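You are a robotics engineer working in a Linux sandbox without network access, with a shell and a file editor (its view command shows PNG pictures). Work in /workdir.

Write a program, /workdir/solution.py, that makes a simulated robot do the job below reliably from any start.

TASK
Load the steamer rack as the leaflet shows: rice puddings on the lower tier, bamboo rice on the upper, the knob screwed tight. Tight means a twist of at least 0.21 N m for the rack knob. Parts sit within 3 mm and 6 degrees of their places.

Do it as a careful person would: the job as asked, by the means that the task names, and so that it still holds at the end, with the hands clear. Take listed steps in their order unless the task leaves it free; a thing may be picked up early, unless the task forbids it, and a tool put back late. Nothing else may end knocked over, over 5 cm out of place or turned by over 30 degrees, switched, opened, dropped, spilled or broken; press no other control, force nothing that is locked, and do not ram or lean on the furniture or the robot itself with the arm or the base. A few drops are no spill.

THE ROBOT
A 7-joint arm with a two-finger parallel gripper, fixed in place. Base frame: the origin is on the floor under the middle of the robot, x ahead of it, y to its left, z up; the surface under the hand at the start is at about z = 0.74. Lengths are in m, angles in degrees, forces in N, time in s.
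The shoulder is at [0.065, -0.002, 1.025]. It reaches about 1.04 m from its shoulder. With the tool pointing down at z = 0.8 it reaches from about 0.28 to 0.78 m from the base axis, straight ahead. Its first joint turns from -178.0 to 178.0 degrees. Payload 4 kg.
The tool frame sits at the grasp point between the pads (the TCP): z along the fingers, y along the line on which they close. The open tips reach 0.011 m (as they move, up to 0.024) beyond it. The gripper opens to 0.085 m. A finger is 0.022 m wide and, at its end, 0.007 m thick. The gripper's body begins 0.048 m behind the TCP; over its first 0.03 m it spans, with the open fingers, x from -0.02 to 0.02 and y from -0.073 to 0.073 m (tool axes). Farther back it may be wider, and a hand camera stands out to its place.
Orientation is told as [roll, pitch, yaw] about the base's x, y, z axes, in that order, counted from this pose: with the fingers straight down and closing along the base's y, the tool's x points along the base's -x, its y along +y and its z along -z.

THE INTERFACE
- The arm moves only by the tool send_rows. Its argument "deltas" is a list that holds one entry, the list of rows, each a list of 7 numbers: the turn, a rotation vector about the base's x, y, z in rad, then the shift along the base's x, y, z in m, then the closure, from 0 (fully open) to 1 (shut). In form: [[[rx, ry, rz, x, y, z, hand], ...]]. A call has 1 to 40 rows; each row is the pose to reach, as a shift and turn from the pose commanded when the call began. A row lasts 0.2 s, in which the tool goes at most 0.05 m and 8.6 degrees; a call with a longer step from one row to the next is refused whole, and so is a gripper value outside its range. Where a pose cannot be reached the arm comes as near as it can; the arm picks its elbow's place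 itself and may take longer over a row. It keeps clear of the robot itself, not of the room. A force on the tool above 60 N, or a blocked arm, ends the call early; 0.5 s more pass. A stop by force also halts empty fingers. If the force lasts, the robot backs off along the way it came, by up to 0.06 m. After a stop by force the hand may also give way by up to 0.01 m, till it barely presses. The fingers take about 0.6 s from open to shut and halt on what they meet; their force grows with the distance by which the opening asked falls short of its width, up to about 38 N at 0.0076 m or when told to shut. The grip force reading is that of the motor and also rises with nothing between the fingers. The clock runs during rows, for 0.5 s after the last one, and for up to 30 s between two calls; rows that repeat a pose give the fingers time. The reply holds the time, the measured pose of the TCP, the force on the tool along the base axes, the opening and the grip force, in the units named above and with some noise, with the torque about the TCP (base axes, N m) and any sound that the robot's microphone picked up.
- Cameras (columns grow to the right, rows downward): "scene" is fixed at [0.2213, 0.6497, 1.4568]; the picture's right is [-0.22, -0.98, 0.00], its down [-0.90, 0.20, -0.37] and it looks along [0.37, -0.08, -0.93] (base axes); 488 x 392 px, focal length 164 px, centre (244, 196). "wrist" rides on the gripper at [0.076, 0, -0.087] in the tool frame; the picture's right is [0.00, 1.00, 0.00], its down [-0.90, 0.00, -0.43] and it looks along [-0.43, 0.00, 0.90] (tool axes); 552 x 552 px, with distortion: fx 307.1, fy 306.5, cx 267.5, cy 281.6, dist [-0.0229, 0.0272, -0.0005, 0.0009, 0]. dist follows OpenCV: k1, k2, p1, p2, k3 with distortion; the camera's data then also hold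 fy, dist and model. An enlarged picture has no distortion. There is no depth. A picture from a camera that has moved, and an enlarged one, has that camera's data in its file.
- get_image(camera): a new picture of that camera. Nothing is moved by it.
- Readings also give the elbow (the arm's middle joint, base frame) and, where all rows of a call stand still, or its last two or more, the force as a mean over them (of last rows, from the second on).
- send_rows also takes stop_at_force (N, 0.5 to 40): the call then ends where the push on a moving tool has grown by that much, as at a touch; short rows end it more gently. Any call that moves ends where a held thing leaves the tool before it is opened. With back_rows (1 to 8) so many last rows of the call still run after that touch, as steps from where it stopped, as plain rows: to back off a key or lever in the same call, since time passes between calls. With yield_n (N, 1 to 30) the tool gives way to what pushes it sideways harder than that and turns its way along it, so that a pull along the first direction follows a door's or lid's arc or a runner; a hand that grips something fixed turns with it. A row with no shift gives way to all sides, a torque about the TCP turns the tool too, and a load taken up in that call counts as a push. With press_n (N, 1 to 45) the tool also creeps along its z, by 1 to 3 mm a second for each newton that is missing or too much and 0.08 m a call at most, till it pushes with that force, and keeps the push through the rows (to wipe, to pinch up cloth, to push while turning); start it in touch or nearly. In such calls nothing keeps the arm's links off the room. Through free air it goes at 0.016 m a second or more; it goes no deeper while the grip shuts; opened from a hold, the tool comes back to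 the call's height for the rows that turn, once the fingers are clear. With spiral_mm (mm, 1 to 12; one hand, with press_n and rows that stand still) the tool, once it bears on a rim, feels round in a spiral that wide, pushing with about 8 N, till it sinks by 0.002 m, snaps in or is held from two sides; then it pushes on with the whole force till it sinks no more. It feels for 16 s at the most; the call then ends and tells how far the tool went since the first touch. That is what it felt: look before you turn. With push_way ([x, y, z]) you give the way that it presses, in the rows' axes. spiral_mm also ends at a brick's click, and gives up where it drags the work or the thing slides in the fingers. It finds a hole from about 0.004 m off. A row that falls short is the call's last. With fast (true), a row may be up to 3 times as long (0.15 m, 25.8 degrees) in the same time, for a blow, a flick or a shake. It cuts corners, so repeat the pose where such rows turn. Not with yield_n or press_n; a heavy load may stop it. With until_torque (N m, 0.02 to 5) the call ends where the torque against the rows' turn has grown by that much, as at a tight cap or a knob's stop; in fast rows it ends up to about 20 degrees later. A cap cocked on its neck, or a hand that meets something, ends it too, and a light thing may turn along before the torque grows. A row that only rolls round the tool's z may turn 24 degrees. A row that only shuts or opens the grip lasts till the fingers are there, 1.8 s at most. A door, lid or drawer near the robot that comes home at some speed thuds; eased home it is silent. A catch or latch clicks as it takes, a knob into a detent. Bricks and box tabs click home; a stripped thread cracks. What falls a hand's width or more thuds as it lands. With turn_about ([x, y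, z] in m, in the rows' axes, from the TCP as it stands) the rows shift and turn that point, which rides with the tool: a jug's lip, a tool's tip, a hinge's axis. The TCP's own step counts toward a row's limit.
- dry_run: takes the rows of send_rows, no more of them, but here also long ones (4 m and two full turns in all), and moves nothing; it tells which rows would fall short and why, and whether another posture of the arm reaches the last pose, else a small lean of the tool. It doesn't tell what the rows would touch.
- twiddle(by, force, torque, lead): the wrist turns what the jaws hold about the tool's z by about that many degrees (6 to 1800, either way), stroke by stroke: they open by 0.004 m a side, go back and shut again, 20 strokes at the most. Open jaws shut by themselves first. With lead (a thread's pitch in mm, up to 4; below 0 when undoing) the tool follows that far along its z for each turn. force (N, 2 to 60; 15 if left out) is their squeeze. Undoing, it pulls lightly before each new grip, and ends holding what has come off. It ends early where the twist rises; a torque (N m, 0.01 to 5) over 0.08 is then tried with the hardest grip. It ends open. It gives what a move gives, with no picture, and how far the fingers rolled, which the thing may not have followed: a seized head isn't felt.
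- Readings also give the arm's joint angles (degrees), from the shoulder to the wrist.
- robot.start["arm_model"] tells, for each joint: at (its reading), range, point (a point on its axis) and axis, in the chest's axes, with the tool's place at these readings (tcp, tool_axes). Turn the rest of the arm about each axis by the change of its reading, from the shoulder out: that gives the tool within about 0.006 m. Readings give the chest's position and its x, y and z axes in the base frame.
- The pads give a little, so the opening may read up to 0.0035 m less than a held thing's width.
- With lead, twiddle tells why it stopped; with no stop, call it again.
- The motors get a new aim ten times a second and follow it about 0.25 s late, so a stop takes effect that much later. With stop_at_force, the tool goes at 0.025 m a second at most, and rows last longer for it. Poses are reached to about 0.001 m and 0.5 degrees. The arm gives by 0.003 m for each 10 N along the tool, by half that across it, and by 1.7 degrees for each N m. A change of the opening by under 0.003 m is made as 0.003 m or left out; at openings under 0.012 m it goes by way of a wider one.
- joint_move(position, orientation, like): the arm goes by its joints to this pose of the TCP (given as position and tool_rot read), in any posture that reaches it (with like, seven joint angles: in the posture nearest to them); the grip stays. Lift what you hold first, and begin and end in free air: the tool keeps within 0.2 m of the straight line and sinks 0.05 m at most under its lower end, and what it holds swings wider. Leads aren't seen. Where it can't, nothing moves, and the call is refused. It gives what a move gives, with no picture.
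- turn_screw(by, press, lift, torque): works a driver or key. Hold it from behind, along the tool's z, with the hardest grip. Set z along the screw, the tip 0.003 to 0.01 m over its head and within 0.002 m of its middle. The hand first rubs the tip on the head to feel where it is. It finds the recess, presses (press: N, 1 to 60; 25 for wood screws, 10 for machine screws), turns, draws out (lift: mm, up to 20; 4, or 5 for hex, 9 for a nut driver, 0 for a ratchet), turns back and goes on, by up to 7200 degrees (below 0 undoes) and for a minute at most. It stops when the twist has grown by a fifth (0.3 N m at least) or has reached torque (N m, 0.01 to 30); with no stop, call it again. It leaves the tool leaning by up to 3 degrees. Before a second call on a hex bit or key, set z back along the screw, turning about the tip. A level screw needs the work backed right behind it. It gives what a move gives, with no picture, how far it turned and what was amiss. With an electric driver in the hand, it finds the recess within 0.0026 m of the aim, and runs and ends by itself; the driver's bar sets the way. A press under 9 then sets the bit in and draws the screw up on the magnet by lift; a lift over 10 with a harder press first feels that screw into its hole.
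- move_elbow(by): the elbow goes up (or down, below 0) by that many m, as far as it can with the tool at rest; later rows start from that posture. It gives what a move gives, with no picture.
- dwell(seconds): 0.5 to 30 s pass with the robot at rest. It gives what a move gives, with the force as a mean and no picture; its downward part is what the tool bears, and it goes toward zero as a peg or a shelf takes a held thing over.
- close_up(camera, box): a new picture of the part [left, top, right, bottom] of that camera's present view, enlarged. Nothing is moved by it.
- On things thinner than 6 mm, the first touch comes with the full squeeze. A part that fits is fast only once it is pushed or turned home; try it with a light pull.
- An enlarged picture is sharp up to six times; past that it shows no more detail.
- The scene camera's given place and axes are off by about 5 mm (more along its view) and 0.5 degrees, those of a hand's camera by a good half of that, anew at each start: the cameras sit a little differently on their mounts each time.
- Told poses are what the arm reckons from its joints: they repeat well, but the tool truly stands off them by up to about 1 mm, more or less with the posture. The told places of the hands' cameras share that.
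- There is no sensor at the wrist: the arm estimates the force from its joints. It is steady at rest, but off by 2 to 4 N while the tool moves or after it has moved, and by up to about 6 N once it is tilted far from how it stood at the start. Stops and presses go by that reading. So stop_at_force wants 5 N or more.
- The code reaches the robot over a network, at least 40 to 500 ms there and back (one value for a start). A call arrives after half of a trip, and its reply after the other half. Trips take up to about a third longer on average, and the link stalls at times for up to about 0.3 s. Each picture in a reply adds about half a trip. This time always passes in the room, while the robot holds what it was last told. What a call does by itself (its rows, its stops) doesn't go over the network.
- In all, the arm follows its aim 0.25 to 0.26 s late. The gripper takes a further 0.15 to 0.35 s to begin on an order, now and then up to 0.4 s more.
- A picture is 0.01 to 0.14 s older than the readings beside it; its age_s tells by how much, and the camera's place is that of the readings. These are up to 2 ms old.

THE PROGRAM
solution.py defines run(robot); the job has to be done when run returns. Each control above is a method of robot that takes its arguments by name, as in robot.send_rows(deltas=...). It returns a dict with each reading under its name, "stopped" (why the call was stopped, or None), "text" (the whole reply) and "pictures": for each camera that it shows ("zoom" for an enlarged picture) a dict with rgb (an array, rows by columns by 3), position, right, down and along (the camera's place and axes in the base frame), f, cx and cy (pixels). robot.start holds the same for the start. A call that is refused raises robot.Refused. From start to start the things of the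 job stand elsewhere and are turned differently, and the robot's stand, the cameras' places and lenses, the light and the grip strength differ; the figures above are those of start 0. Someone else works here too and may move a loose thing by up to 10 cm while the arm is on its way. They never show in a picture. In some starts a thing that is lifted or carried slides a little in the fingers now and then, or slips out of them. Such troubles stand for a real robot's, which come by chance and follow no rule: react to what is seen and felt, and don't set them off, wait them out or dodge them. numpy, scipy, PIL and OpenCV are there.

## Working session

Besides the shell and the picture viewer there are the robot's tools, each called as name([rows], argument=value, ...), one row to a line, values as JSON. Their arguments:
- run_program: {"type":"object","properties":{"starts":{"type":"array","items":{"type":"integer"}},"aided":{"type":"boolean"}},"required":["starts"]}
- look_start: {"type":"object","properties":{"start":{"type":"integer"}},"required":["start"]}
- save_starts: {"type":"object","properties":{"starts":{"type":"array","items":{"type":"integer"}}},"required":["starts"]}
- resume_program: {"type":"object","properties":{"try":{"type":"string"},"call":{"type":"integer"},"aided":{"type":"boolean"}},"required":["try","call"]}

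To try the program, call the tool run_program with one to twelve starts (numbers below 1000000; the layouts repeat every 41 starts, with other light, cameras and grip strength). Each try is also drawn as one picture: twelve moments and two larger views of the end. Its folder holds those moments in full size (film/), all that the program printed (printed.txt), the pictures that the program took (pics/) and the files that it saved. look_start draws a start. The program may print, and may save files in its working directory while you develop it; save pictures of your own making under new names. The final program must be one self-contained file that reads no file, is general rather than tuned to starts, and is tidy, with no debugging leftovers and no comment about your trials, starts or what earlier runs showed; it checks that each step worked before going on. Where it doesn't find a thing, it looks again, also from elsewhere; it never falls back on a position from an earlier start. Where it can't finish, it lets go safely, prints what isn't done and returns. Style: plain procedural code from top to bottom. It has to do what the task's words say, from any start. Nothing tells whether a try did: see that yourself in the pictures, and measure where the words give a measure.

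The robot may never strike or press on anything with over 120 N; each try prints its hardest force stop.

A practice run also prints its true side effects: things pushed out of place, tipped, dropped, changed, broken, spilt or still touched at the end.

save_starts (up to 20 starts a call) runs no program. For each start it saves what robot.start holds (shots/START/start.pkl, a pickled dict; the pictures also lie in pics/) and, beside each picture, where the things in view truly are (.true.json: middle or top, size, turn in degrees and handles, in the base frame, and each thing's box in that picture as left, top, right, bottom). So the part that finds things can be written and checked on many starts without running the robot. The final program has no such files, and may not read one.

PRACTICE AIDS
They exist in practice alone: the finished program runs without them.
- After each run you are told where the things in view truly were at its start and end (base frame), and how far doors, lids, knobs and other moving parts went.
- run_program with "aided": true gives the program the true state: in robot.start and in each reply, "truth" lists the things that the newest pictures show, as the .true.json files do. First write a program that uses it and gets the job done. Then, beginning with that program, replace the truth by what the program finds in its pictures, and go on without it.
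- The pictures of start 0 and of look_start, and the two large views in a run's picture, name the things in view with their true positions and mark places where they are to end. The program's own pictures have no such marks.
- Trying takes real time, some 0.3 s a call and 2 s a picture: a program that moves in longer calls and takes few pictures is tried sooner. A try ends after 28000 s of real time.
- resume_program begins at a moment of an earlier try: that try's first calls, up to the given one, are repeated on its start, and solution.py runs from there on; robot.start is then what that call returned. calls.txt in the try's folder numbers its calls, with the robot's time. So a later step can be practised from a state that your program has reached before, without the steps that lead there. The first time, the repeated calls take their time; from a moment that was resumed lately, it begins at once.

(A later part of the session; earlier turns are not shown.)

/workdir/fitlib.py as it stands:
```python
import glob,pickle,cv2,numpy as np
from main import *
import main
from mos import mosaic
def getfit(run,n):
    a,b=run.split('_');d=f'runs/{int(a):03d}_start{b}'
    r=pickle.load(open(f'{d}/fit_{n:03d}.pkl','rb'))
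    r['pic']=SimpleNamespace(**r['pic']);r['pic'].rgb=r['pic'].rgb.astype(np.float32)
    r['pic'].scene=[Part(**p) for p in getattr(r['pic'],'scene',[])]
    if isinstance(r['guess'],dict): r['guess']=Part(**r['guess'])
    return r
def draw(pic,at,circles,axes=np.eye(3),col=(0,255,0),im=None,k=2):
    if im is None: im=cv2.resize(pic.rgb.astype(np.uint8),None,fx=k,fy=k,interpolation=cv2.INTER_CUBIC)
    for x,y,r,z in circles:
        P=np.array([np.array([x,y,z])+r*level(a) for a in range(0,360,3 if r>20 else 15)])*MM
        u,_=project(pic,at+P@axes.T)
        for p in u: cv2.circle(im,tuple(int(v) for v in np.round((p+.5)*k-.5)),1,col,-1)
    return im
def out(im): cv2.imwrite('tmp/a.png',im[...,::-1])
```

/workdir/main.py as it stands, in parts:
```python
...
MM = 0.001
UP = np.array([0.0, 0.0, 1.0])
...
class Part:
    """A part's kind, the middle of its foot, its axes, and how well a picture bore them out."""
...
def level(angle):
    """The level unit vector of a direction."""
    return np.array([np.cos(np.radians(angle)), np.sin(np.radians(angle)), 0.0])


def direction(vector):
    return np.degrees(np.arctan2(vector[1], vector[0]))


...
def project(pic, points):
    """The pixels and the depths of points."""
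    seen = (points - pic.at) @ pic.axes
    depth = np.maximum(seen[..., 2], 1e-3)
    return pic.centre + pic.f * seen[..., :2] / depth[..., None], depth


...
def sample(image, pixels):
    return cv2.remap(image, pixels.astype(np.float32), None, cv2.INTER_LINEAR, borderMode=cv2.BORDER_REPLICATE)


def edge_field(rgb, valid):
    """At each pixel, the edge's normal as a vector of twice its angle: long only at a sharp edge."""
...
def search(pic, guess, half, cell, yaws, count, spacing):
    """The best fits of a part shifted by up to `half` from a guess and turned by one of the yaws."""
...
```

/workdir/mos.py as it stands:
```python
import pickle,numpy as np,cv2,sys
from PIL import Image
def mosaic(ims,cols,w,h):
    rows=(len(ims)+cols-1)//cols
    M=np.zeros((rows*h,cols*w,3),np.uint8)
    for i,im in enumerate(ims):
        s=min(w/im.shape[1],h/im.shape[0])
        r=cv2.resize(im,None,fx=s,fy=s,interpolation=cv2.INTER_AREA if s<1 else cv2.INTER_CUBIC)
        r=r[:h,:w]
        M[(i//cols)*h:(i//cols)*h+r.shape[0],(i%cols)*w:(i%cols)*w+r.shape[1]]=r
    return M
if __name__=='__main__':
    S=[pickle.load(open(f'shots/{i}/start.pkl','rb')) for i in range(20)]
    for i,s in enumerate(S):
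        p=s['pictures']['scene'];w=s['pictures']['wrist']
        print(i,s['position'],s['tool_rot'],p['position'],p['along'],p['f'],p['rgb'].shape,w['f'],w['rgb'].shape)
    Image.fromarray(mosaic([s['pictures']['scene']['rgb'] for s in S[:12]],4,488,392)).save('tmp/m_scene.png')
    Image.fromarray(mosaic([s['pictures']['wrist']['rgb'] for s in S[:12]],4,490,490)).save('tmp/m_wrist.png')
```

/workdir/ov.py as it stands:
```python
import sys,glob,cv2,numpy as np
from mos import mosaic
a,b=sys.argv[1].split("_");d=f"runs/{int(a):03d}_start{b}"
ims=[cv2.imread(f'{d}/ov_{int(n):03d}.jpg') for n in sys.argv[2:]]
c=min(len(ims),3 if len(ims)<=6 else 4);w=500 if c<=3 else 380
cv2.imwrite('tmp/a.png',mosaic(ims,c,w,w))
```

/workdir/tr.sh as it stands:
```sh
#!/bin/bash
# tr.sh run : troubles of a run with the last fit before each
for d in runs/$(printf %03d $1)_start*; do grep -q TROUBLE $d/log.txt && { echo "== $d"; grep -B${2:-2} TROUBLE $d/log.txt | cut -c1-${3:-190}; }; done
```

```bash
cd /workdir && for d in runs/017* runs/018* runs/019*; do echo "== $d $(grep -B2 -m1 '] twiddle' $d/log.txt | grep -o ' j ([^)]*)' | head -1)"; grep -A1 "] twiddle" $d/log.txt | grep -v '^--' | paste - - | sed -E 's/.*by.: ([0-9]+).*-> (\([^)]*\)).* j (\([^)]*\)).*rolled: ([0-9.]+) . strokes: ([0-9]+).*/   \1 \2 \3 r\4 s\5/' | tr '\n' ' ' | cut -c1-260; echo; done
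```

```text
== runs/017_start1  j (36 41 -12 64 8 77 95)
   1800 (486.6 383.8 221.5) (58 42 34 65 -22 78 -166) r1000.0 s6    1800 (487.6 384.1 219.8) (58 42 32 65 -21 78 -167) r720.0 s5    1800 (486.6 383.4 219.1) (35 41 -15 64 10 76 13) r450.0 s6    90 (486.4 383.1 219.1) (35 41 -15 64 10 76 12) r1.0 s2 

== runs/017_start10 

== runs/017_start12  j (51 54 -4 36 4 90 99)
   1800 (464.7 513.9 221.5) (58 55 24 36 -20 92 -162) r990.0 s6    1800 (464.3 513.7 219.8) (58 54 21 38 -16 90 -154) r710.0 s5    1800 (464.7 514.4 218.3) (51 54 -1 36 1 90 -32) r450.0 s5    90 (464.7 514.4 218.4) (51 54 -1 36 1 90 -35) r1.0 s2 

== runs/017_start13  j (9 49 18 44 -14 88 106)
   1800 (690.8 35.0 221.7) (16 51 36 48 -28 87 -167) r1000.0 s6    1800 (692.1 35.3 219.2) (15 51 33 47 -25 87 -158) r710.0 s5    1800 (691.8 35.1 218.0) (5 49 6 47 -4 84 -31) r450.0 s5    90 (691.8 35.0 218.2) (6 49 7 47 -5 84 -35) r2.0 s2 

== runs/017_start2 

== runs/017_start21  j (55 58 -21 30 18 94 94)
   1800 (397.5 573.2 223.2) (64 56 17 33 -14 92 -155) r980.0 s6    1800 (397.4 572.6 221.5) (64 56 18 32 -14 93 -156) r720.0 s5    1800 (397.1 573.0 221.7) (60 57 -2 30 2 93 -29) r450.0 s5    90 (397.1 573.0 221.7) (60 57 -1 30 2 94 -34) r2.0 s2 

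== runs/017_start29  j (32 63 -56 28 48 99 87)
   1800 (552.1 450.4 221.8) (45 57 13 30 -11 94 -147) r970.0 s6    1800 (552.1 450.1 220.5) (46 57 16 31 -14 93 -155) r730.0 s5    1800 (551.9 449.8 221.3) (41 57 -2 31 0 92 -30) r450.0 s5    90 (552.1 449.9 221.4) (42 57 0 31 -1 92 -42) r1.0 s2 

== runs/017_start36  j (38 46 -44 64 30 81 80)
   1800 (368.6 477.7 224.3) (69 40 24 66 -15 77 -160) r990.0 s6    1800 (368.9 477.6 222.4) (70 40 27 66 -18 78 -168) r730.0 s5    1800 (369.2 477.5 221.7) (51 40 -10 64 6 77 -24) r414.0 s5    90 (369.1 477.5 221.8) (52 40 -9 64 4 76 -31) r1.0 s2 

== runs/018_start1  j (37 40 -11 64 8 77 95)
   1800 (485.5 384.3 221.3) (57 42 33 65 -22 80 -165) r1000.0 s6    1800 (486.3 384.7 219.0) (57 42 32 66 -21 78 -167) r720.0 s5    1800 (485.0 384.2 218.4) (40 40 -3 64 1 76 -36) r440.0 s5    90 (485.0 384.2 218.6) (41 40 -1 64 0 76 -41) r1.0 s2 

== runs/018_start10  j (36 55 -25 36 20 92 92)
   1800 (535.3 444.1 223.1) (49 53 20 38 -17 90 -153) r980.0 s6    1800 (534.5 443.3 221.9) (49 53 21 39 -17 90 -153) r720.0 s5    1800 (535.0 444.2 221.2) (42 53 -2 38 1 88 -30) r450.0 s5    90 (535.0 444.2 221.3) (43 53 -0 39 -0 88 -36) r2.0 s2 

== runs/018_start11  j (36 55 -27 36 22 91 92)
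   1800 (535.6 444.3 222.5) (50 53 21 40 -16 88 -153) r980.0 s6    1800 (536.6 444.8 220.1) (50 53 23 40 -18 88 -163) r730.0 s5    1800 (535.9 444.4 218.0) (43 53 0 40 0 87 -42) r466.0 s5    90 (536.0 444.3 218.2) (44 53 1 39 -0 88 -45) r1.0 s2 

== runs/018_start2  j (38 36 -22 74 14 72 90)
   1800 (396.6 410.0 222.0) (70 36 34 76 -19 73 -175) r1010.0 s6    1800 (396.4 409.5 220.2) (69 36 34 76 -20 74 -174) r720.0 s5    1800 (396.5 409.5 220.0) (46 34 -6 75 3 71 -34) r424.0 s5    90 (396.5 409.5 220.1) (47 34 -5 75 2 71 -38) r1.0 s2 

== runs/018_start21  j (57 57 -12 30 10 94 96)
   1800 (399.2 571.9 223.1) (64 56 19 33 -15 92 -155) r980.0 s6    1800 (399.8 572.8 222.8) (64 56 17 32 -14 93 -156) r720.0 s5    1800 (399.1 572.1 221.6) (59 56 -3 31 4 92 -27) r451.0 s5    90 (399.2 572.0 221.9) (59 56 -3 31 3 92 -31) r1.0 s2 

== runs/018_start3 

== runs/018_start4  j (38 49 -9 44 7 87 97)
   1800 (532.9 415.3 223.0) (52 49 28 49 -20 85 -160) r990.0 s6    1800 (532.4 414.7 221.7) (52 49 27 49 -19 84 -160) r720.0 s5    1800 (532.7 415.0 220.6) (40 48 -4 50 4 82 -19) r424.0 s5    90 (532.6 414.9 220.7) (41 48 -3 50 3 82 -24) r1.0 s2 

== runs/018_start7  j (50 44 -4 56 3 80 98)
   1800 (433.6 469.1 222.0) (65 46 31 57 -21 83 -168) r1000.0 s6    1800 (434.2 469.5 220.1) (63 45 26 57 -19 82 -159) r710.0 s5    1800 (434.2 469.5 220.1) (49 44 -4 56 3 80 -34) r450.0 s5    90 (434.2 469.4 220.1) (50 44 -3 56 2 80 -37) r1.0 s2 

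== runs/018_start8  j (32 44 -32 61 21 80 87)
   1800 (464.6 415.4 221.2) (58 42 28 63 -20 79 -158) r990.0 s6    1800 (464.1 414.9 218.5) (58 42 28 64 -19 78 -159) r720.0 s5    1800 (464.5 415.5 217.4) (44 41 -4 63 2 77 -36) r450.0 s5    90 (464.2 415.4 217.5) (44 41 -3 63 1 76 -39) r1.0 s2 

== runs/018_start9  j (55 38 -5 67 4 74 98)
   1800 (358.3 478.7 221.4) (76 42 37 67 -24 79 -173) r1010.0 s6    1800 (358.6 479.3 219.0) (73 40 29 68 -19 76 -167) r710.0 s5    1800 (358.4 478.6 219.1) (53 39 -8 68 4 74 -31) r424.0 s5    90 (358.6 478.7 219.2) (54 38 -7 68 3 74 -37) r1.0 s2 

== runs/019_start14  j (33 57 -37 35 31 94 89)
   1800 (541.1 438.2 224.2) (47 53 18 38 -15 90 -153) r980.0 s6    1800 (540.7 438.5 222.5) (49 52 21 41 -16 88 -152) r720.0 s5    1800 (541.0 438.1 221.7) (41 52 -2 40 2 87 -28) r434.0 s5    90 (540.9 438.1 221.8) (42 52 -1 40 1 87 -33) r2.0 s2 

== runs/019_start15  j (44 36 -14 71 9 73 93)
   1800 (394.3 428.8 222.1) (71 38 34 74 -20 74 -175) r1010.0 s6    1800 (393.8 428.1 221.1) (69 38 32 73 -20 75 -176) r720.0 s5    1800 (394.2 428.6 221.1) (49 36 -5 72 3 72 -40) r425.0 s5    90 (394.3 428.6 221.1) (49 36 -5 72 3 72 -42) r1.0 s2 

== runs/019_start16  j (47 53 -2 34 2 92 100)
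   1800 (500.9 478.8 221.4) (55 53 25 40 -20 89 -162) r990.0 s6    1800 (500.8 478.9 221.1) (54 54 23 38 -18 90 -163) r720.0 s5    1800 (500.6 479.3 220.2) (48 53 -0 38 1 89 -34) r440.0 s5    90 (500.6 479.3 220.4) (48 53 0 38 0 89 -39) r2.0 s2 

== runs/019_start17  j (12 33 -0 76 0 72 100)
   1800 (574.0 108.2 223.6) (39 39 51 78 -31 77 -175) r1020.0 s6    1800 (573.6 107.1 222.7) (46 74 116 78 -78 117 -176) r363.0 s8    1800 (570.7 111.2 217.6) (50 55 84 79 -54 92 -6) r0.0 s0 

== runs/019_start18  j (40 42 -22 62 15 78 90)
   1800 (436.5 443.6 222.0) (64 43 31 62 -20 80 -167) r1000.0 s6    1800 (436.7 443.7 220.4) (62 43 27 62 -19 80 -158) r710.0 s5    1800 (436.2 443.3 219.4) (45 42 -8 61 5 78 -20) r424.0 s5    90 (436.2 443.3 219.4) (46 42 -7 61 4 78 -26) r2.0 s2 

== runs/019_start19 

== runs/019_start20  j (38 34 -15 74 8 73 94)
   1800 (422.7 386.5 223.0) (66 36 35 76 -20 74 -174) r1010.0 s6    1800 (423.2 386.5 221.6) (64 36 33 76 -20 74 -175) r720.0 s5    1800 (423.2 386.3 220.7) (43 35 -6 74 2 72 -35) r424.0 s5    90 (423.2 386.3 220.7) (44 34 -4 75 2 72 -41) r1.0 s2 

== runs/019_start22  j (46 53 -3 34 2 92 100)
   1800 (504.9 472.9 222.2) (55 54 26 38 -20 91 -162) r990.0 s6    1800 (505.4 473.0 219.7) (53 54 23 38 -18 91 -163) r720.0 s5    1800 (504.8 472.8 218.4) (47 54 -0 38 0 90 -37) r440.0 s5    90 (505.0 472.7 217.9) (47 54 0 38 -0 90 -39) r1.0 s2 

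== runs/019_start23 

== runs/019_start3  j (42 47 -21 53 15 83 91)
   1800 (444.1 469.2 223.9) (62 45 28 56 -20 82 -159) r990.0 s6    1800 (443.9 469.3 221.9) (62 46 26 56 -19 82 -160) r720.0 s5    1800 (443.9 469.6 220.3) (50 45 -3 56 3 80 -35) r450.0 s5    90 (443.9 469.5 220.4) (50 45 -2 55 3 80 -38) r1.0 s2 
```

```bash
cd /workdir && ./tr.sh 19 6 210 | sed -n '/start18/,/==/p' | head -20; ls runs/019_start17/state_*|tail -2
```

```text
== runs/019_start18
[112  261.7]   FIT#26 fit_top tier s=0.90 at (435.7 442.3 28.6) off (0.1 0.1 -0.0) up (-0.1 0.1) yaw 10.6 TRUE d=(-1.3 -0.7) z28 tilt0 yaw-115.0
[112  261.7]   FIT#27 fit_top tier s=0.90 at (435.7 442.3 28.6) off (0.1 0.1 -0.0) up (-0.1 0.1) yaw 10.6 TRUE d=(-1.3 -0.7) z28 tilt0 yaw-115.0
[113  261.7]   FIT#28 check_grip cup s=0.72 at (496.1 450.9 63.9) off (4.8 -3.4 2.5) up (-5.3 9.7) yaw 0.6 TRUE d=(8.1 -9.1) z51 tilt15 yaw29.0
[114  265.1] send_rows n=2 d=(-4.4 2.2 -20.8) h=1.00  -> (485.6 463.6 87.4) err (0.3 0.5 2.5) F (-0.1 0.2 3.9) T (0.05 0.00 0.05) gap 48.1/43 j (50 56 11 58 -13 68 -65) 
[115  266.4] send_rows n=2 d=(-0.3 -0.5 -2.5) h=1.00  -> (485.6 464.0 87.2) err (0.3 0.9 2.3) F (-0.3 -0.3 7.3) T (-0.02 0.03 0.07) gap 48.1/43 j (50 56 11 58 -14 68 -65) 
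[116  267.7] send_rows n=2 d=(-0.3 -0.9 -2.3) h=1.00  -> (485.9 463.8 87.0) err (0.6 0.7 2.1) F (-0.9 0.7 9.3) T (-0.02 0.13 0.03) gap 48.1/43 j (50 56 10 58 -14 69 -65) 
[116  267.7] !! TROUBLE a pose is out of reach
== runs/019_start3
runs/019_start17/state_536.pkl
runs/019_start17/state_562.pkl
```

```bash
cd /workdir && awk '/^\[ ?(9[0-9]|1[0-3][0-9]) /' runs/019_start18/log.txt | sed -n '/>> load/,$p' | cut -c1-215 | head -62
```

```text
[139  321.7] >> load cup
[139  321.7] >> pick cup(434.5 173.7 744.0) 176.9 4
```

```bash
cd /workdir && L=$(grep -n "TROUBLE" runs/019_start18/log.txt | head -1 | cut -d: -f1); sed -n "$((L-24)),$((L+22))p" runs/019_start18/log.txt | cut -c1-200; python ov.py 19_18 25 28
```

```text
[ 95  232.9] send_rows n=2 d=(-3.5 2.1 -4.3) h=0.33  -> (492.1 460.7 103.2) err (-0.4 0.1 -0.3) F (0.9 0.6 -0.8) T (0.01 0.16 -0.06) gap 57.3/0 j (49 55 10 56 -12 71 -65) 
[ 96  236.3] send_rows n=13 d=(0.4 -0.1 -29.7) h=0.33 {'stop_at_force': 7} -> (492.9 460.3 72.9) err (0.4 -0.3 -0.6) F (-0.7 0.1 0.6) T (-0.07 -0.07 0.06) gap 57.3/0 j (48 57 9 58 -13 67 -64) 
[ 97  238.5] send_rows n=2 d=(0.0 0.0 0.0) h=1.00  -> (493.0 460.4 73.4) err (0.1 0.1 0.5) F (-0.4 0.0 0.8) T (-0.05 -0.04 0.05) gap 48.1/43 j (48 57 9 58 -13 67 -64) 
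[ 98  240.0] send_rows n=3 d=(0.0 -0.0 30.0) h=1.00  -> (492.5 460.4 103.6) err (-0.5 0.0 0.2) F (-0.8 0.6 -2.1) T (-0.05 -0.16 -0.07) gap 48.1/43 j (49 55 10 56 -12 71 -65) 
[ 99  241.2] send_rows n=2 d=(2.7 -3.4 2.7) h=1.00  -> (494.9 456.8 105.9) err (-0.3 -0.2 -0.4) F (-1.2 0.2 -1.6) T (-0.10 -0.03 -0.09) gap 48.1/43 j (48 55 10 56 -12 71 -65) 
[100  241.2]   FIT#22 fit_top tier s=0.86 at (435.6 442.1 28.6) off (-1.2 -0.0 -0.0) up (-0.1 0.2) yaw 12.8 TRUE d=(-1.4 -0.9) z28 tilt0 yaw-113.0
[100  241.2]   FIT#23 fit_top tier s=0.86 at (435.6 442.1 28.6) off (-1.2 -0.0 -0.0) up (-0.1 0.2) yaw 12.8 TRUE d=(-1.4 -0.9) z28 tilt0 yaw-113.0
[101  241.2]   FIT#24 check_grip cup s=0.65 at (490.1 454.9 60.6) off (-1.4 -1.3 -0.2) up (4.2 1.7) yaw -0.6 TRUE d=(-4.9 -0.1) z59 tilt10 yaw28.0
[102  244.6] send_rows n=2 d=(1.0 -0.1 -17.5) h=1.00  -> (496.0 457.0 88.0) err (0.1 0.3 -0.4) F (0.5 0.0 -0.4) T (0.01 0.17 0.04) gap 48.1/42 j (48 56 10 56 -12 70 -64) 
[103  247.7] send_rows n=11 d=(-0.1 -0.3 -11.6) h=1.00 {'stop_at_force': 6} -> (496.1 456.2 77.3) err (0.2 -0.5 0.9) F (0.2 -0.2 0.0) T (-0.04 0.16 -0.03) gap 48.1/43 j (48 57 9 58 -12 68 -64) 
[104  249.4] send_rows n=2 d=(0.0 0.0 0.0) h=0.33  -> (496.0 456.3 77.4) err (-0.1 0.1 0.1) F (0.1 0.0 0.5) T (-0.05 0.16 -0.02) gap 57.5/0 j (48 57 9 58 -12 68 -64) 
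[105  250.9] send_rows n=3 d=(0.0 0.0 30.0) h=0.33  -> (496.2 456.1 107.0) err (0.2 -0.2 -0.4) F (-1.0 0.6 -0.2) T (0.01 -0.08 -0.05) gap 57.5/0 j (48 55 10 56 -12 71 -65) 
[106  250.9]   FIT#25 seen_near cup s=0.73 at (497.3 449.6 36.7) off (6.1 -5.1 5.5) up (-2.6 8.7) yaw 0.2 TRUE d=(2.3 -6.4) z27 tilt15 yaw28.0
[107  253.1] send_rows n=2 d=(-0.6 -0.2 4.4) h=0.33  -> (496.1 456.2 111.7) err (0.5 0.3 0.3) F (-0.9 1.2 -0.7) T (-0.15 -0.06 -0.06) gap 57.5/0 j (48 54 10 56 -12 72 -64) 
[108  256.6] send_rows n=13 d=(-0.5 -0.3 -30.3) h=0.33 {'stop_at_force': 7} -> (495.6 456.3 80.7) err (0.0 0.4 -0.7) F (0.0 1.4 1.5) T (-0.25 0.01 0.13) gap 57.5/0 j (48 56 9 58 -12 68 -64) 
[109  258.8] send_rows n=2 d=(0.0 0.0 0.0) h=1.00  -> (495.7 456.4 81.0) err (0.1 0.1 0.3) F (-0.1 1.5 1.1) T (-0.23 -0.02 0.13) gap 48.1/42 j (48 56 9 58 -12 68 -64) 
[110  260.4] send_rows n=3 d=(0.0 0.0 30.0) h=1.00  -> (495.0 456.4 111.0) err (-0.7 0.0 0.0) F (0.2 0.6 -1.8) T (-0.10 0.00 0.00) gap 48.1/42 j (48 55 10 56 -12 72 -65) 
[111  261.7] send_rows n=2 d=(-5.5 5.2 -5.6) h=1.00  -> (489.7 460.9 105.7) err (0.2 -0.7 0.3) F (-0.1 -0.1 -0.5) T (0.15 0.03 0.05) gap 48.1/43 j (49 54 9 57 -12 70 -65) 
[112  261.7]   FIT#26 fit_top tier s=0.90 at (435.7 442.3 28.6) off (0.1 0.1 -0.0) up (-0.1 0.1) yaw 10.6 TRUE d=(-1.3 -0.7) z28 tilt0 yaw-115.0
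[112  261.7]   FIT#27 fit_top tier s=0.90 at (435.7 442.3 28.6) off (0.1 0.1 -0.0) up (-0.1 0.1) yaw 10.6 TRUE d=(-1.3 -0.7) z28 tilt0 yaw-115.0
[113  261.7]   FIT#28 check_grip cup s=0.72 at (496.1 450.9 63.9) off (4.8 -3.4 2.5) up (-5.3 9.7) yaw 0.6 TRUE d=(8.1 -9.1) z51 tilt15 yaw29.0
[114  265.1] send_rows n=2 d=(-4.4 2.2 -20.8) h=1.00  -> (485.6 463.6 87.4) err (0.3 0.5 2.5) F (-0.1 0.2 3.9) T (0.05 0.00 0.05) gap 48.1/43 j (50 56 11 58 -13 68 -65) 
[115  266.4] send_rows n=2 d=(-0.3 -0.5 -2.5) h=1.00  -> (485.6 464.0 87.2) err (0.3 0.9 2.3) F (-0.3 -0.3 7.3) T (-0.02 0.03 0.07) gap 48.1/43 j (50 56 11 58 -14 68 -65) 
[116  267.7] send_rows n=2 d=(-0.3 -0.9 -2.3) h=1.00  -> (485.9 463.8 87.0) err (0.6 0.7 2.1) F (-0.9 0.7 9.3) T (-0.02 0.13 0.03) gap 48.1/43 j (50 56 10 58 -14 69 -65) 
[116  267.7] !! TROUBLE a pose is out of reach
[117  269.1] send_rows n=3 d=(49.3 -24.3 0.0) h=1.00  -> (533.5 439.1 83.3) err (-1.7 -0.4 -3.7) F (-2.7 1.2 3.9) T (-0.11 0.10 0.11) gap 47.6/42 j (45 59 10 52 -14 72 -61) 
[117  269.1] >> let_go
[118  271.6] send_rows n=8 d=(0.0 0.0 197.4) h=1.00  -> (534.0 437.5 277.4) err (0.5 -1.6 -3.3) F (-0.2 0.4 -1.8) T (-0.04 0.08 -0.18) gap 47.6/42 j (43 55 11 23 -13 104 -66) 
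[119  275.5] send_rows n=15 d=(-97.0 -264.5 3.3) h=1.00  -> (437.1 173.5 280.2) err (0.1 0.5 -0.5) F (-0.5 2.0 -0.9) T (-0.21 0.06 0.04) gap 47.6/42 j (43 16 27 95 -11 70 -109) 
[120  278.1] send_rows n=8 d=(-0.1 -0.5 -203.9) h=1.00  -> (436.8 172.6 76.0) err (-0.2 -0.4 -0.3) F (0.2 0.1 -0.2) T (-0.11 0.08 0.00) gap 47.6/43 j (36 33 21 114 -26 36 -94) 
[121  280.7] send_rows n=8 d=(0.2 0.4 -25.7) h=1.00 {'stop_at_force': 8} -> (436.8 172.7 54.4) err (-0.2 -0.3 4.1) F (-1.0 0.0 1.5) T (-0.12 -0.09 0.12) gap 47.6/43 j (35 35 19 114 -28 33 -92) stopped
[121  280.7]    TEXT stopped in row 8: the force on the tool changed by as much as was asked; the commanded pose now lies on the row's line, as far along as the tool got
[122  282.9] send_rows n=16 d=(0.2 0.3 -11.1) h=1.00 {'stop_at_force': 5} -> (436.9 172.8 54.4) err (-0.1 -0.2 11.1) F (-0.8 0.1 1.5) T (-0.13 0.00 0.02) gap 47.6/42 j (35 35 19 114 -28 33 -92) stoppe
[122  282.9]    TEXT stopped in row 6: the force on the tool changed by as much as was asked; the commanded pose now lies on the row's line, as far along as the tool got
[123  284.6] send_rows n=2 d=(0.0 0.0 0.0) h=0.28  -> (437.0 172.8 54.4) err (0.1 0.0 0.0) F (-0.4 0.2 1.3) T (-0.11 0.00 0.01) gap 61.6/0 j (35 35 19 114 -28 33 -92) 
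[124  287.2] send_rows n=9 d=(0.0 0.0 226.3) h=0.28  -> (436.5 172.7 280.9) err (-0.5 -0.1 0.2) F (-1.0 0.6 -0.6) T (-0.08 -0.01 -0.02) gap 61.6/0 j (44 15 29 95 -12 70 -108) 
[124  287.2] >> find_rack
[125  294.3] send_rows n=31 d=(-27.4 237.0 72.5) h=0.28  -> (409.8 410.1 353.2) err (0.7 0.4 -0.2) F (-0.9 1.4 -0.4) T (-0.24 -0.19 -0.23) gap 61.6/0 j (46 17 -5 81 2 62 -2) 
[126  294.3]   FIT#29 fit_top tier s=0.95 at (435.6 442.0 28.0) off (-0.1 -0.3 -0.6) up (-0.5 -0.6) yaw 1.2 TRUE d=(-0.4 -1.0) z28 tilt0 yaw-125.0
[126  294.3]   FIT#30 fit_top tier s=0.95 at (435.6 442.0 28.0) off (-0.1 -0.3 -0.6) up (-0.5 -0.7) yaw 1.3 TRUE d=(-0.4 -1.0) z28 tilt0 yaw-125.0
[126  294.3] >> survey ['cup']
[127  298.1] send_rows n=2 d=(0.0 0.0 0.0) h=0.00  -> (409.8 410.1 353.2) err (0.0 0.0 0.0) F (-1.3 1.3 0.0) T (-0.12 -0.32 -0.23) gap 85.1/0 j (46 17 -5 81 2 62 -2) 
[128  302.1] send_rows n=16 d=(-318.8 -73.7 -20.2) h=0.00  -> (90.5 336.1 332.7) err (-0.5 -0.3 -0.3) F (-1.5 1.2 0.6) T (-0.14 -0.16 -0.16) gap 85.1/0 j (62 -10 -18 114 -6 56 7) 
[130  305.8] send_rows n=10 d=(-28.9 241.8 0.3) h=0.00  -> (61.2 578.6 333.0) err (-0.4 0.7 0.0) F (-1.5 1.1 0.5) T (-0.14 -0.26 -0.13) gap 85.1/0 j (75 25 -24 75 13 62 -9) 
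[132  309.8] send_rows n=12 d=(271.5 -69.1 -0.0) h=0.00  -> (333.6 508.3 333.6) err (0.9 -1.2 0.6) F (-0.8 2.3 0.7) T (-0.42 0.01 -0.17) gap 85.1/0 j (53 23 -14 76 7 61 -5) 
[134  313.6] send_rows n=11 d=(-55.2 -250.5 -0.6) h=0.00  -> (278.1 258.6 332.7) err (-0.3 0.8 -0.3) F (-1.6 1.4 1.3) T (-0.26 -0.20 -0.18) gap 85.1/0 j (39 -10 -9 114 -3 56 4) 
[136  317.7] send_rows n=12 d=(261.8 63.3 0.3) h=0.00  -> (540.0 321.4 332.9) err (0.1 -0.5 -0.1) F (-2.5 0.5 0.5) T (-0.10 -0.28 -0.11) gap 85.1/0 j (34 23 -0 77 1 61 -0) 
```

View /workdir/tmp/a.png

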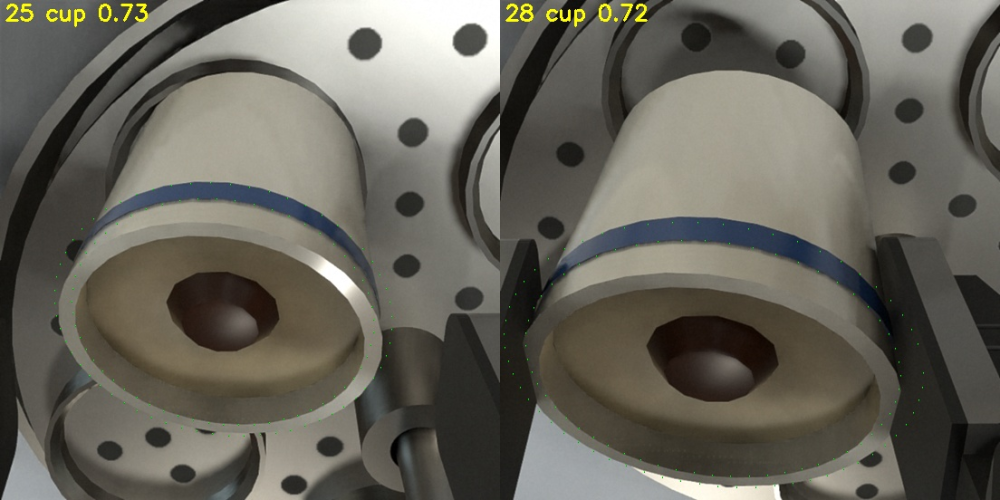

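```bash
cd /workdir && L=$(grep -n "TROUBLE" runs/019_start18/log.txt | head -1 | cut -d: -f1); sed -n "$((L-50)),$((L-25))p" runs/019_start18/log.txt | cut -c1-190; python ov.py 19_18 17 20 21 24
```

```text
[ 71  188.0] send_rows n=15 d=(-10.4 -271.6 -0.3) h=0.26  -> (430.3 161.7 280.3) err (0.8 -0.8 -0.4) F (-0.4 0.9 -0.3) T (-0.05 0.15 0.06) gap 63.3/0 j (44 14 30 97 -12 70 -107) 
[ 72  190.6] send_rows n=7 d=(-0.8 0.8 -161.0) h=0.26  -> (428.9 162.4 119.0) err (-0.6 -0.1 -0.3) F (-1.3 0.3 0.0) T (-0.10 -0.11 0.08) gap 63.3/0 j (39 27 25 113 -22 42 -97) 
[ 73  190.6]   FIT#13 approach cup s=0.95 at (429.3 163.3 4.6) off (-0.2 0.6 0.6) up (0.0 0.0) yaw -0.0 TRUE d=(-1.7 -1.7) z4 tilt0 yaw-45.0
[ 74  195.6] send_rows n=16 d=(0.4 0.7 -39.1) h=0.26 {'stop_at_force': 7} -> (429.8 163.8 80.4) err (0.5 0.7 0.5) F (0.2 0.1 0.7) T (-0.03 0.12 0.07) gap 63.3/0 j (37 32 22 115 -26 36 -93) 
[ 75  195.6]   FIT#14 approach cup s=0.91 at (429.5 163.4 4.6) off (0.2 0.1 -0.0) up (0.0 0.0) yaw -0.0 TRUE d=(-1.5 -1.6) z4 tilt0 yaw-45.0
[ 76  199.9] send_rows n=13 d=(-0.3 -0.6 -30.5) h=0.26 {'stop_at_force': 7} -> (428.9 163.0 49.7) err (-0.6 -0.2 -0.2) F (-1.7 0.3 0.5) T (0.04 -0.17 0.06) gap 63.3/0 j (34 35 19 116 -29 31 
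[ 77  202.5] send_rows n=2 d=(0.0 0.0 0.0) h=1.00  -> (429.4 163.1 50.2) err (0.5 0.1 0.5) F (-1.7 0.7 2.7) T (-0.19 -0.24 0.05) gap 48.3/43 j (34 35 19 116 -29 32 -90) 
[ 78  203.8] send_rows n=2 d=(0.0 0.0 20.0) h=1.00  -> (429.0 163.5 69.7) err (-0.4 0.4 -0.5) F (-1.6 -1.1 -1.8) T (0.23 -0.03 -0.20) gap 48.3/43 j (36 33 21 116 -27 35 -92) 
[ 79  206.5] send_rows n=9 d=(0.0 -0.0 211.0) h=1.00  -> (428.7 163.4 281.5) err (-0.3 -0.1 0.8) F (-1.4 0.9 -1.6) T (-0.08 -0.08 -0.05) gap 48.3/43 j (44 14 30 97 -11 70 -108) 
[ 80  210.3] send_rows n=15 d=(7.4 279.4 -0.8) h=1.00  -> (436.4 443.3 279.1) err (0.3 0.5 -1.6) F (-1.0 -0.7 -1.2) T (0.18 -0.22 -0.01) gap 48.1/42 j (52 41 11 53 -11 89 -69) 
[ 81  210.3]   FIT#15 fit_top tier s=0.95 at (437.0 441.9 28.7) off (0.4 -0.3 -0.0) up (0.0 0.0) yaw 14.5 TRUE d=(-1.0 -1.1) z28 tilt0 yaw-112.0
[ 81  210.3]   FIT#16 fit_top tier s=0.95 at (437.0 441.9 28.7) off (0.4 -0.3 -0.0) up (0.0 0.0) yaw 14.4 TRUE d=(-1.0 -1.1) z28 tilt0 yaw-112.0
[ 82  210.3]   FIT#17 check_grip cup s=0.64 at (435.2 441.5 233.0) off (-0.7 -2.1 -0.5) up (0.1 0.9) yaw 70.2 TRUE d=(-0.8 -0.5) z233 tilt4 yaw27.0
[ 83  214.5] send_rows n=5 d=(106.2 -9.7 1.6) h=1.00  -> (542.9 433.1 281.0) err (0.3 -0.5 0.3) F (-1.5 -0.3 -1.1) T (-0.04 -0.12 -0.02) gap 48.1/42 j (42 56 11 21 -13 105 -65) 
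[ 84  216.7] send_rows n=7 d=(-0.3 0.5 -173.7) h=1.00  -> (542.3 433.4 107.0) err (-0.3 -0.2 -0.3) F (-0.8 0.7 0.1) T (-0.08 -0.12 0.09) gap 48.1/42 j (44 58 10 50 -12 75 -61) 
[ 85  218.4] send_rows n=3 d=(-49.1 24.5 0.3) h=1.00  -> (493.3 457.9 108.5) err (0.1 -0.0 1.2) F (-0.9 0.7 -0.5) T (-0.01 -0.06 -0.06) gap 48.1/42 j (49 55 10 56 -12 71 -65) 
[ 86  219.7] send_rows n=2 d=(-0.1 0.0 -1.2) h=1.00  -> (493.1 457.8 106.3) err (-0.1 -0.1 -1.0) F (-0.6 0.9 0.3) T (-0.02 0.01 0.00) gap 48.1/42 j (49 55 10 57 -12 71 -65) 
[ 87  221.0] send_rows n=2 d=(0.1 0.1 1.0) h=1.00  -> (493.2 457.9 107.6) err (-0.0 -0.0 0.3) F (-0.9 0.8 -0.1) T (-0.02 -0.05 0.01) gap 48.1/42 j (49 55 10 56 -12 71 -65) 
[ 88  221.0]   FIT#18 fit_top tier s=0.86 at (436.7 442.1 28.6) off (-0.3 0.3 -0.1) up (-0.1 0.1) yaw 14.4 TRUE d=(-1.3 -0.9) z28 tilt0 yaw-112.0
[ 88  221.0]   FIT#19 fit_top tier s=0.86 at (436.7 442.1 28.6) off (-0.3 0.3 -0.1) up (-0.1 0.1) yaw 14.4 TRUE d=(-1.3 -0.9) z28 tilt0 yaw-112.0
[ 89  221.0]   FIT#20 check_grip cup s=0.65 at (489.4 456.1 61.4) off (-2.8 0.0 -0.1) up (-0.3 1.2) yaw 70.0 TRUE d=(-3.6 -0.9) z61 tilt4 yaw27.0
[ 90  224.5] send_rows n=2 d=(2.5 0.3 -18.2) h=1.00  -> (495.8 458.2 89.6) err (0.1 -0.0 0.2) F (-0.6 1.1 -0.4) T (-0.15 -0.02 0.10) gap 48.1/42 j (48 56 10 57 -12 70 -64) 
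[ 91  227.7] send_rows n=11 d=(-0.1 0.0 -12.2) h=1.00 {'stop_at_force': 6} -> (495.4 458.3 78.7) err (-0.3 0.1 1.3) F (-1.1 0.7 2.8) T (-0.14 -0.07 -0.04) gap 48.1/42 j (48 57 10 57 -13 68 -
[ 92  229.3] send_rows n=2 d=(0.0 0.0 0.0) h=0.33  -> (495.3 458.4 76.9) err (-0.1 0.1 -1.8) F (-0.3 1.3 -0.1) T (-0.03 0.02 0.13) gap 57.3/0 j (48 57 10 58 -13 68 -65) 
[ 93  230.8] send_rows n=3 d=(-0.0 0.0 30.0) h=0.33  -> (496.0 458.5 107.8) err (0.7 0.1 0.9) F (-0.5 0.8 -0.9) T (-0.06 0.06 -0.01) gap 57.3/0 j (48 55 10 56 -12 72 -65) 
[ 94  230.8]   FIT#21 seen_near cup s=0.70 at (489.6 460.2 28.3) off (-2.3 3.8 -2.9) up (3.7 0.7) yaw -0.0 TRUE d=(-3.4 0.2) z26 tilt11 yaw28.0
```

View /workdir/tmp/a.png

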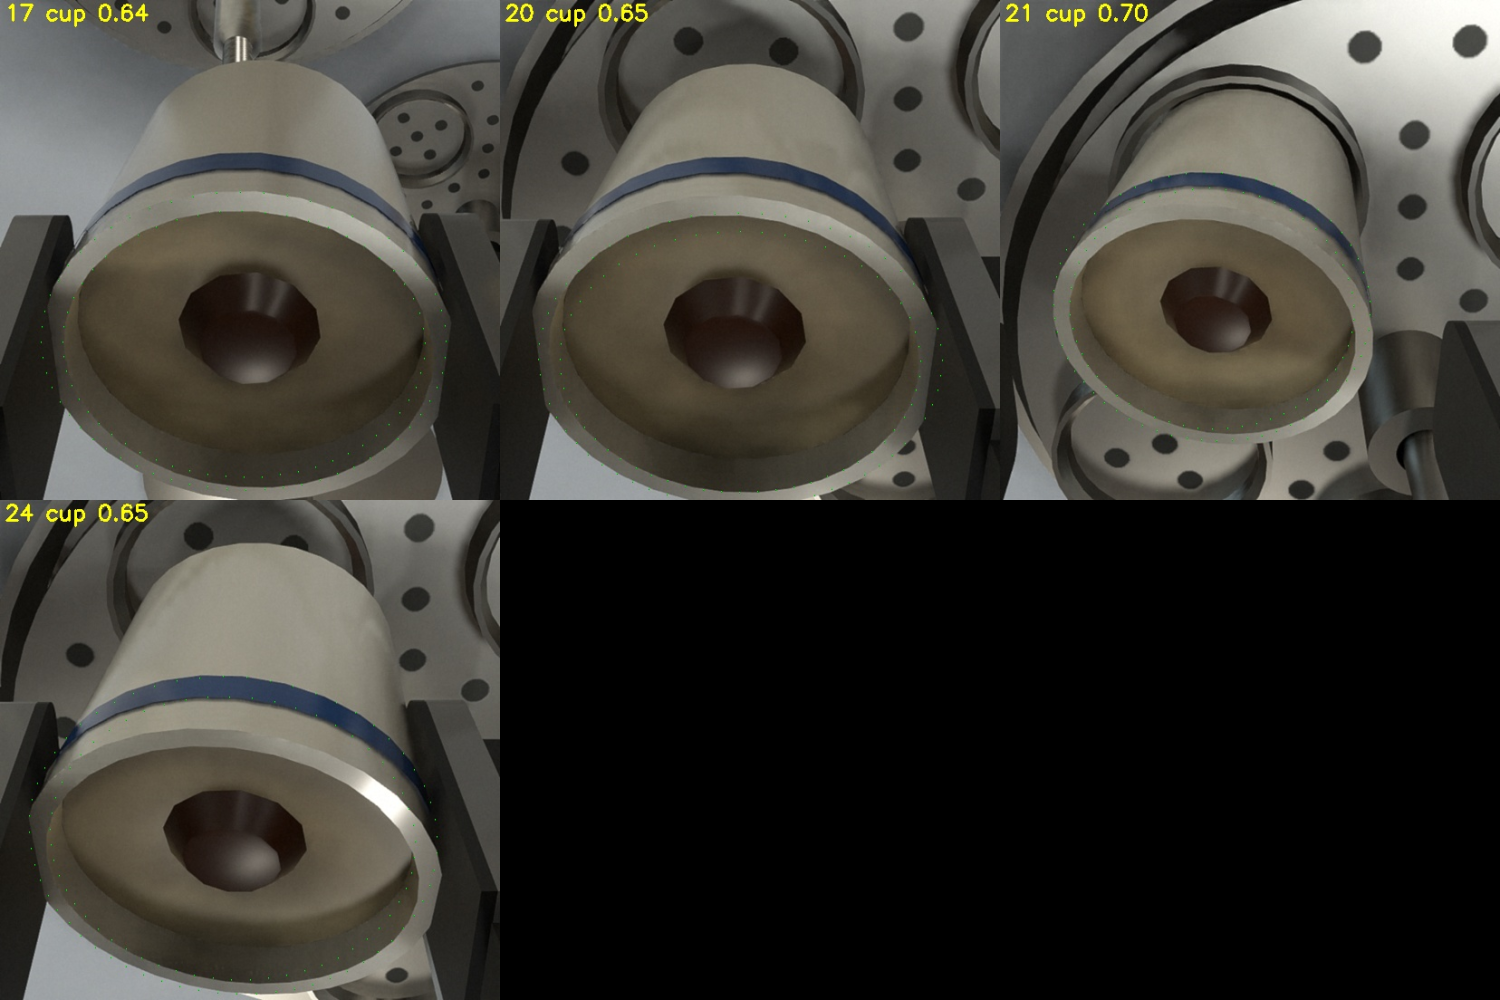

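```bash
cd /workdir && cat > t_prof.py <<'E'
import sys,glob,re
from fitlib import *
kind=sys.argv[1]
R=np.arange(4,27,0.1);Z=np.arange(-3,56,0.1)
maps={}
for d in sorted(glob.glob('runs/01[89]_start*'))[:14]:
    run=f"{int(d[5:8])}_{d.split('start')[1]}"
    for l in open(d+'/log.txt'):
        m=re.search(r'FIT#(\d+) (\w+) (\w+) s=([\d.]+)',l)
        if not m or m[3]!=kind or float(m[4])<0.85 or m[2] not in('approach','seen_near'): continue
        if np.random.rand()>0.35: continue
        r=getfit(run,int(m[1]));pic=r['pic'];fit=Part(**r['fit'])
        field=edge_field(pic.rgb,np.ones(pic.rgb.shape[:2],bool))
        toward=direction(pic.at-fit.at)
        for side,name in((0,'near'),(180,'far')):
            acc=0
            for a in toward+side+np.arange(-48,49,12):
                P=fit.at+(R[None,:,None]*level(a)+Z[:,None,None]*UP)*MM
                px,_=project(pic,P);al=project(pic,P+1e-5*level(a+90))[0]-px
                ac=al[...,::-1]*[1,-1]/np.linalg.norm(al,axis=2)[...,None]
                tw=np.dstack([ac[...,0]**2-ac[...,1]**2,2*ac.prod(2)])
                acc=acc+(sample(field,px)*tw).sum(2)/9
            maps.setdefault(name,[]).append(acc)
from scipy.ndimage import maximum_filter
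ims=[]
for name,v in maps.items():
    m=np.mean(v,0);print(name,len(v))
    pk=np.argwhere((m==maximum_filter(m,15))&(m>0.35))
    for i,j in sorted(pk.tolist(),key=lambda p:-m[p[0],p[1]])[:12]: print(f'   r={R[j]:.1f} z={Z[i]:.1f} {m[i,j]:.2f}')
    ims.append(cv2.applyColorMap(np.clip(m[::-1]*280,0,255).astype(np.uint8),cv2.COLORMAP_INFERNO))
cv2.imwrite(f'tmp/prof_{kind}.png',np.hstack(ims))
E
python t_prof.py cup; python t_prof.py tube; python -c "
import cv2,numpy as np
cv2.imwrite('tmp/a.png',np.hstack([cv2.imread('tmp/prof_cup.png'),cv2.imread('tmp/prof_tube.png')]))"; grep -h "FIT.* tube" runs/019_start18/log.txt | sed -n 1,5p | cut -c1-70
```

```text
near 60
   r=21.9 z=41.8 0.78
   r=23.8 z=36.7 0.78
   r=8.7 z=35.7 0.77
   r=23.7 z=32.6 0.77
   r=24.4 z=41.7 0.74
   r=5.9 z=39.2 0.69
   r=19.9 z=-0.3 0.56
far 60
   r=21.9 z=41.6 0.88
   r=24.4 z=41.7 0.83
   r=8.8 z=35.6 0.73
   r=5.8 z=39.3 0.70
   r=21.5 z=36.4 0.62
near 76
   r=16.3 z=51.6 0.85
   r=20.4 z=1.6 0.78
   r=20.4 z=51.7 0.77
   r=21.0 z=10.3 0.61
far 76
   r=16.4 z=51.6 0.87
   r=20.4 z=51.7 0.82
   r=16.5 z=47.5 0.54
[323  728.0]   FIT#87 approach tube s=0.97 at (487.5 105.4 4.5) off (0
[325  733.1]   FIT#88 approach tube s=0.96 at (487.7 105.5 4.2) off (0
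[332  747.1]   FIT#91 check_grip tube s=0.84 at (436.8 440.5 228.4) of
[337  755.2]   FIT#94 check_grip tube s=0.83 at (463.6 492.7 129.1) of
[342  765.1]   FIT#95 seen_near tube s=0.92 at (463.7 492.9 99.3) off 
```

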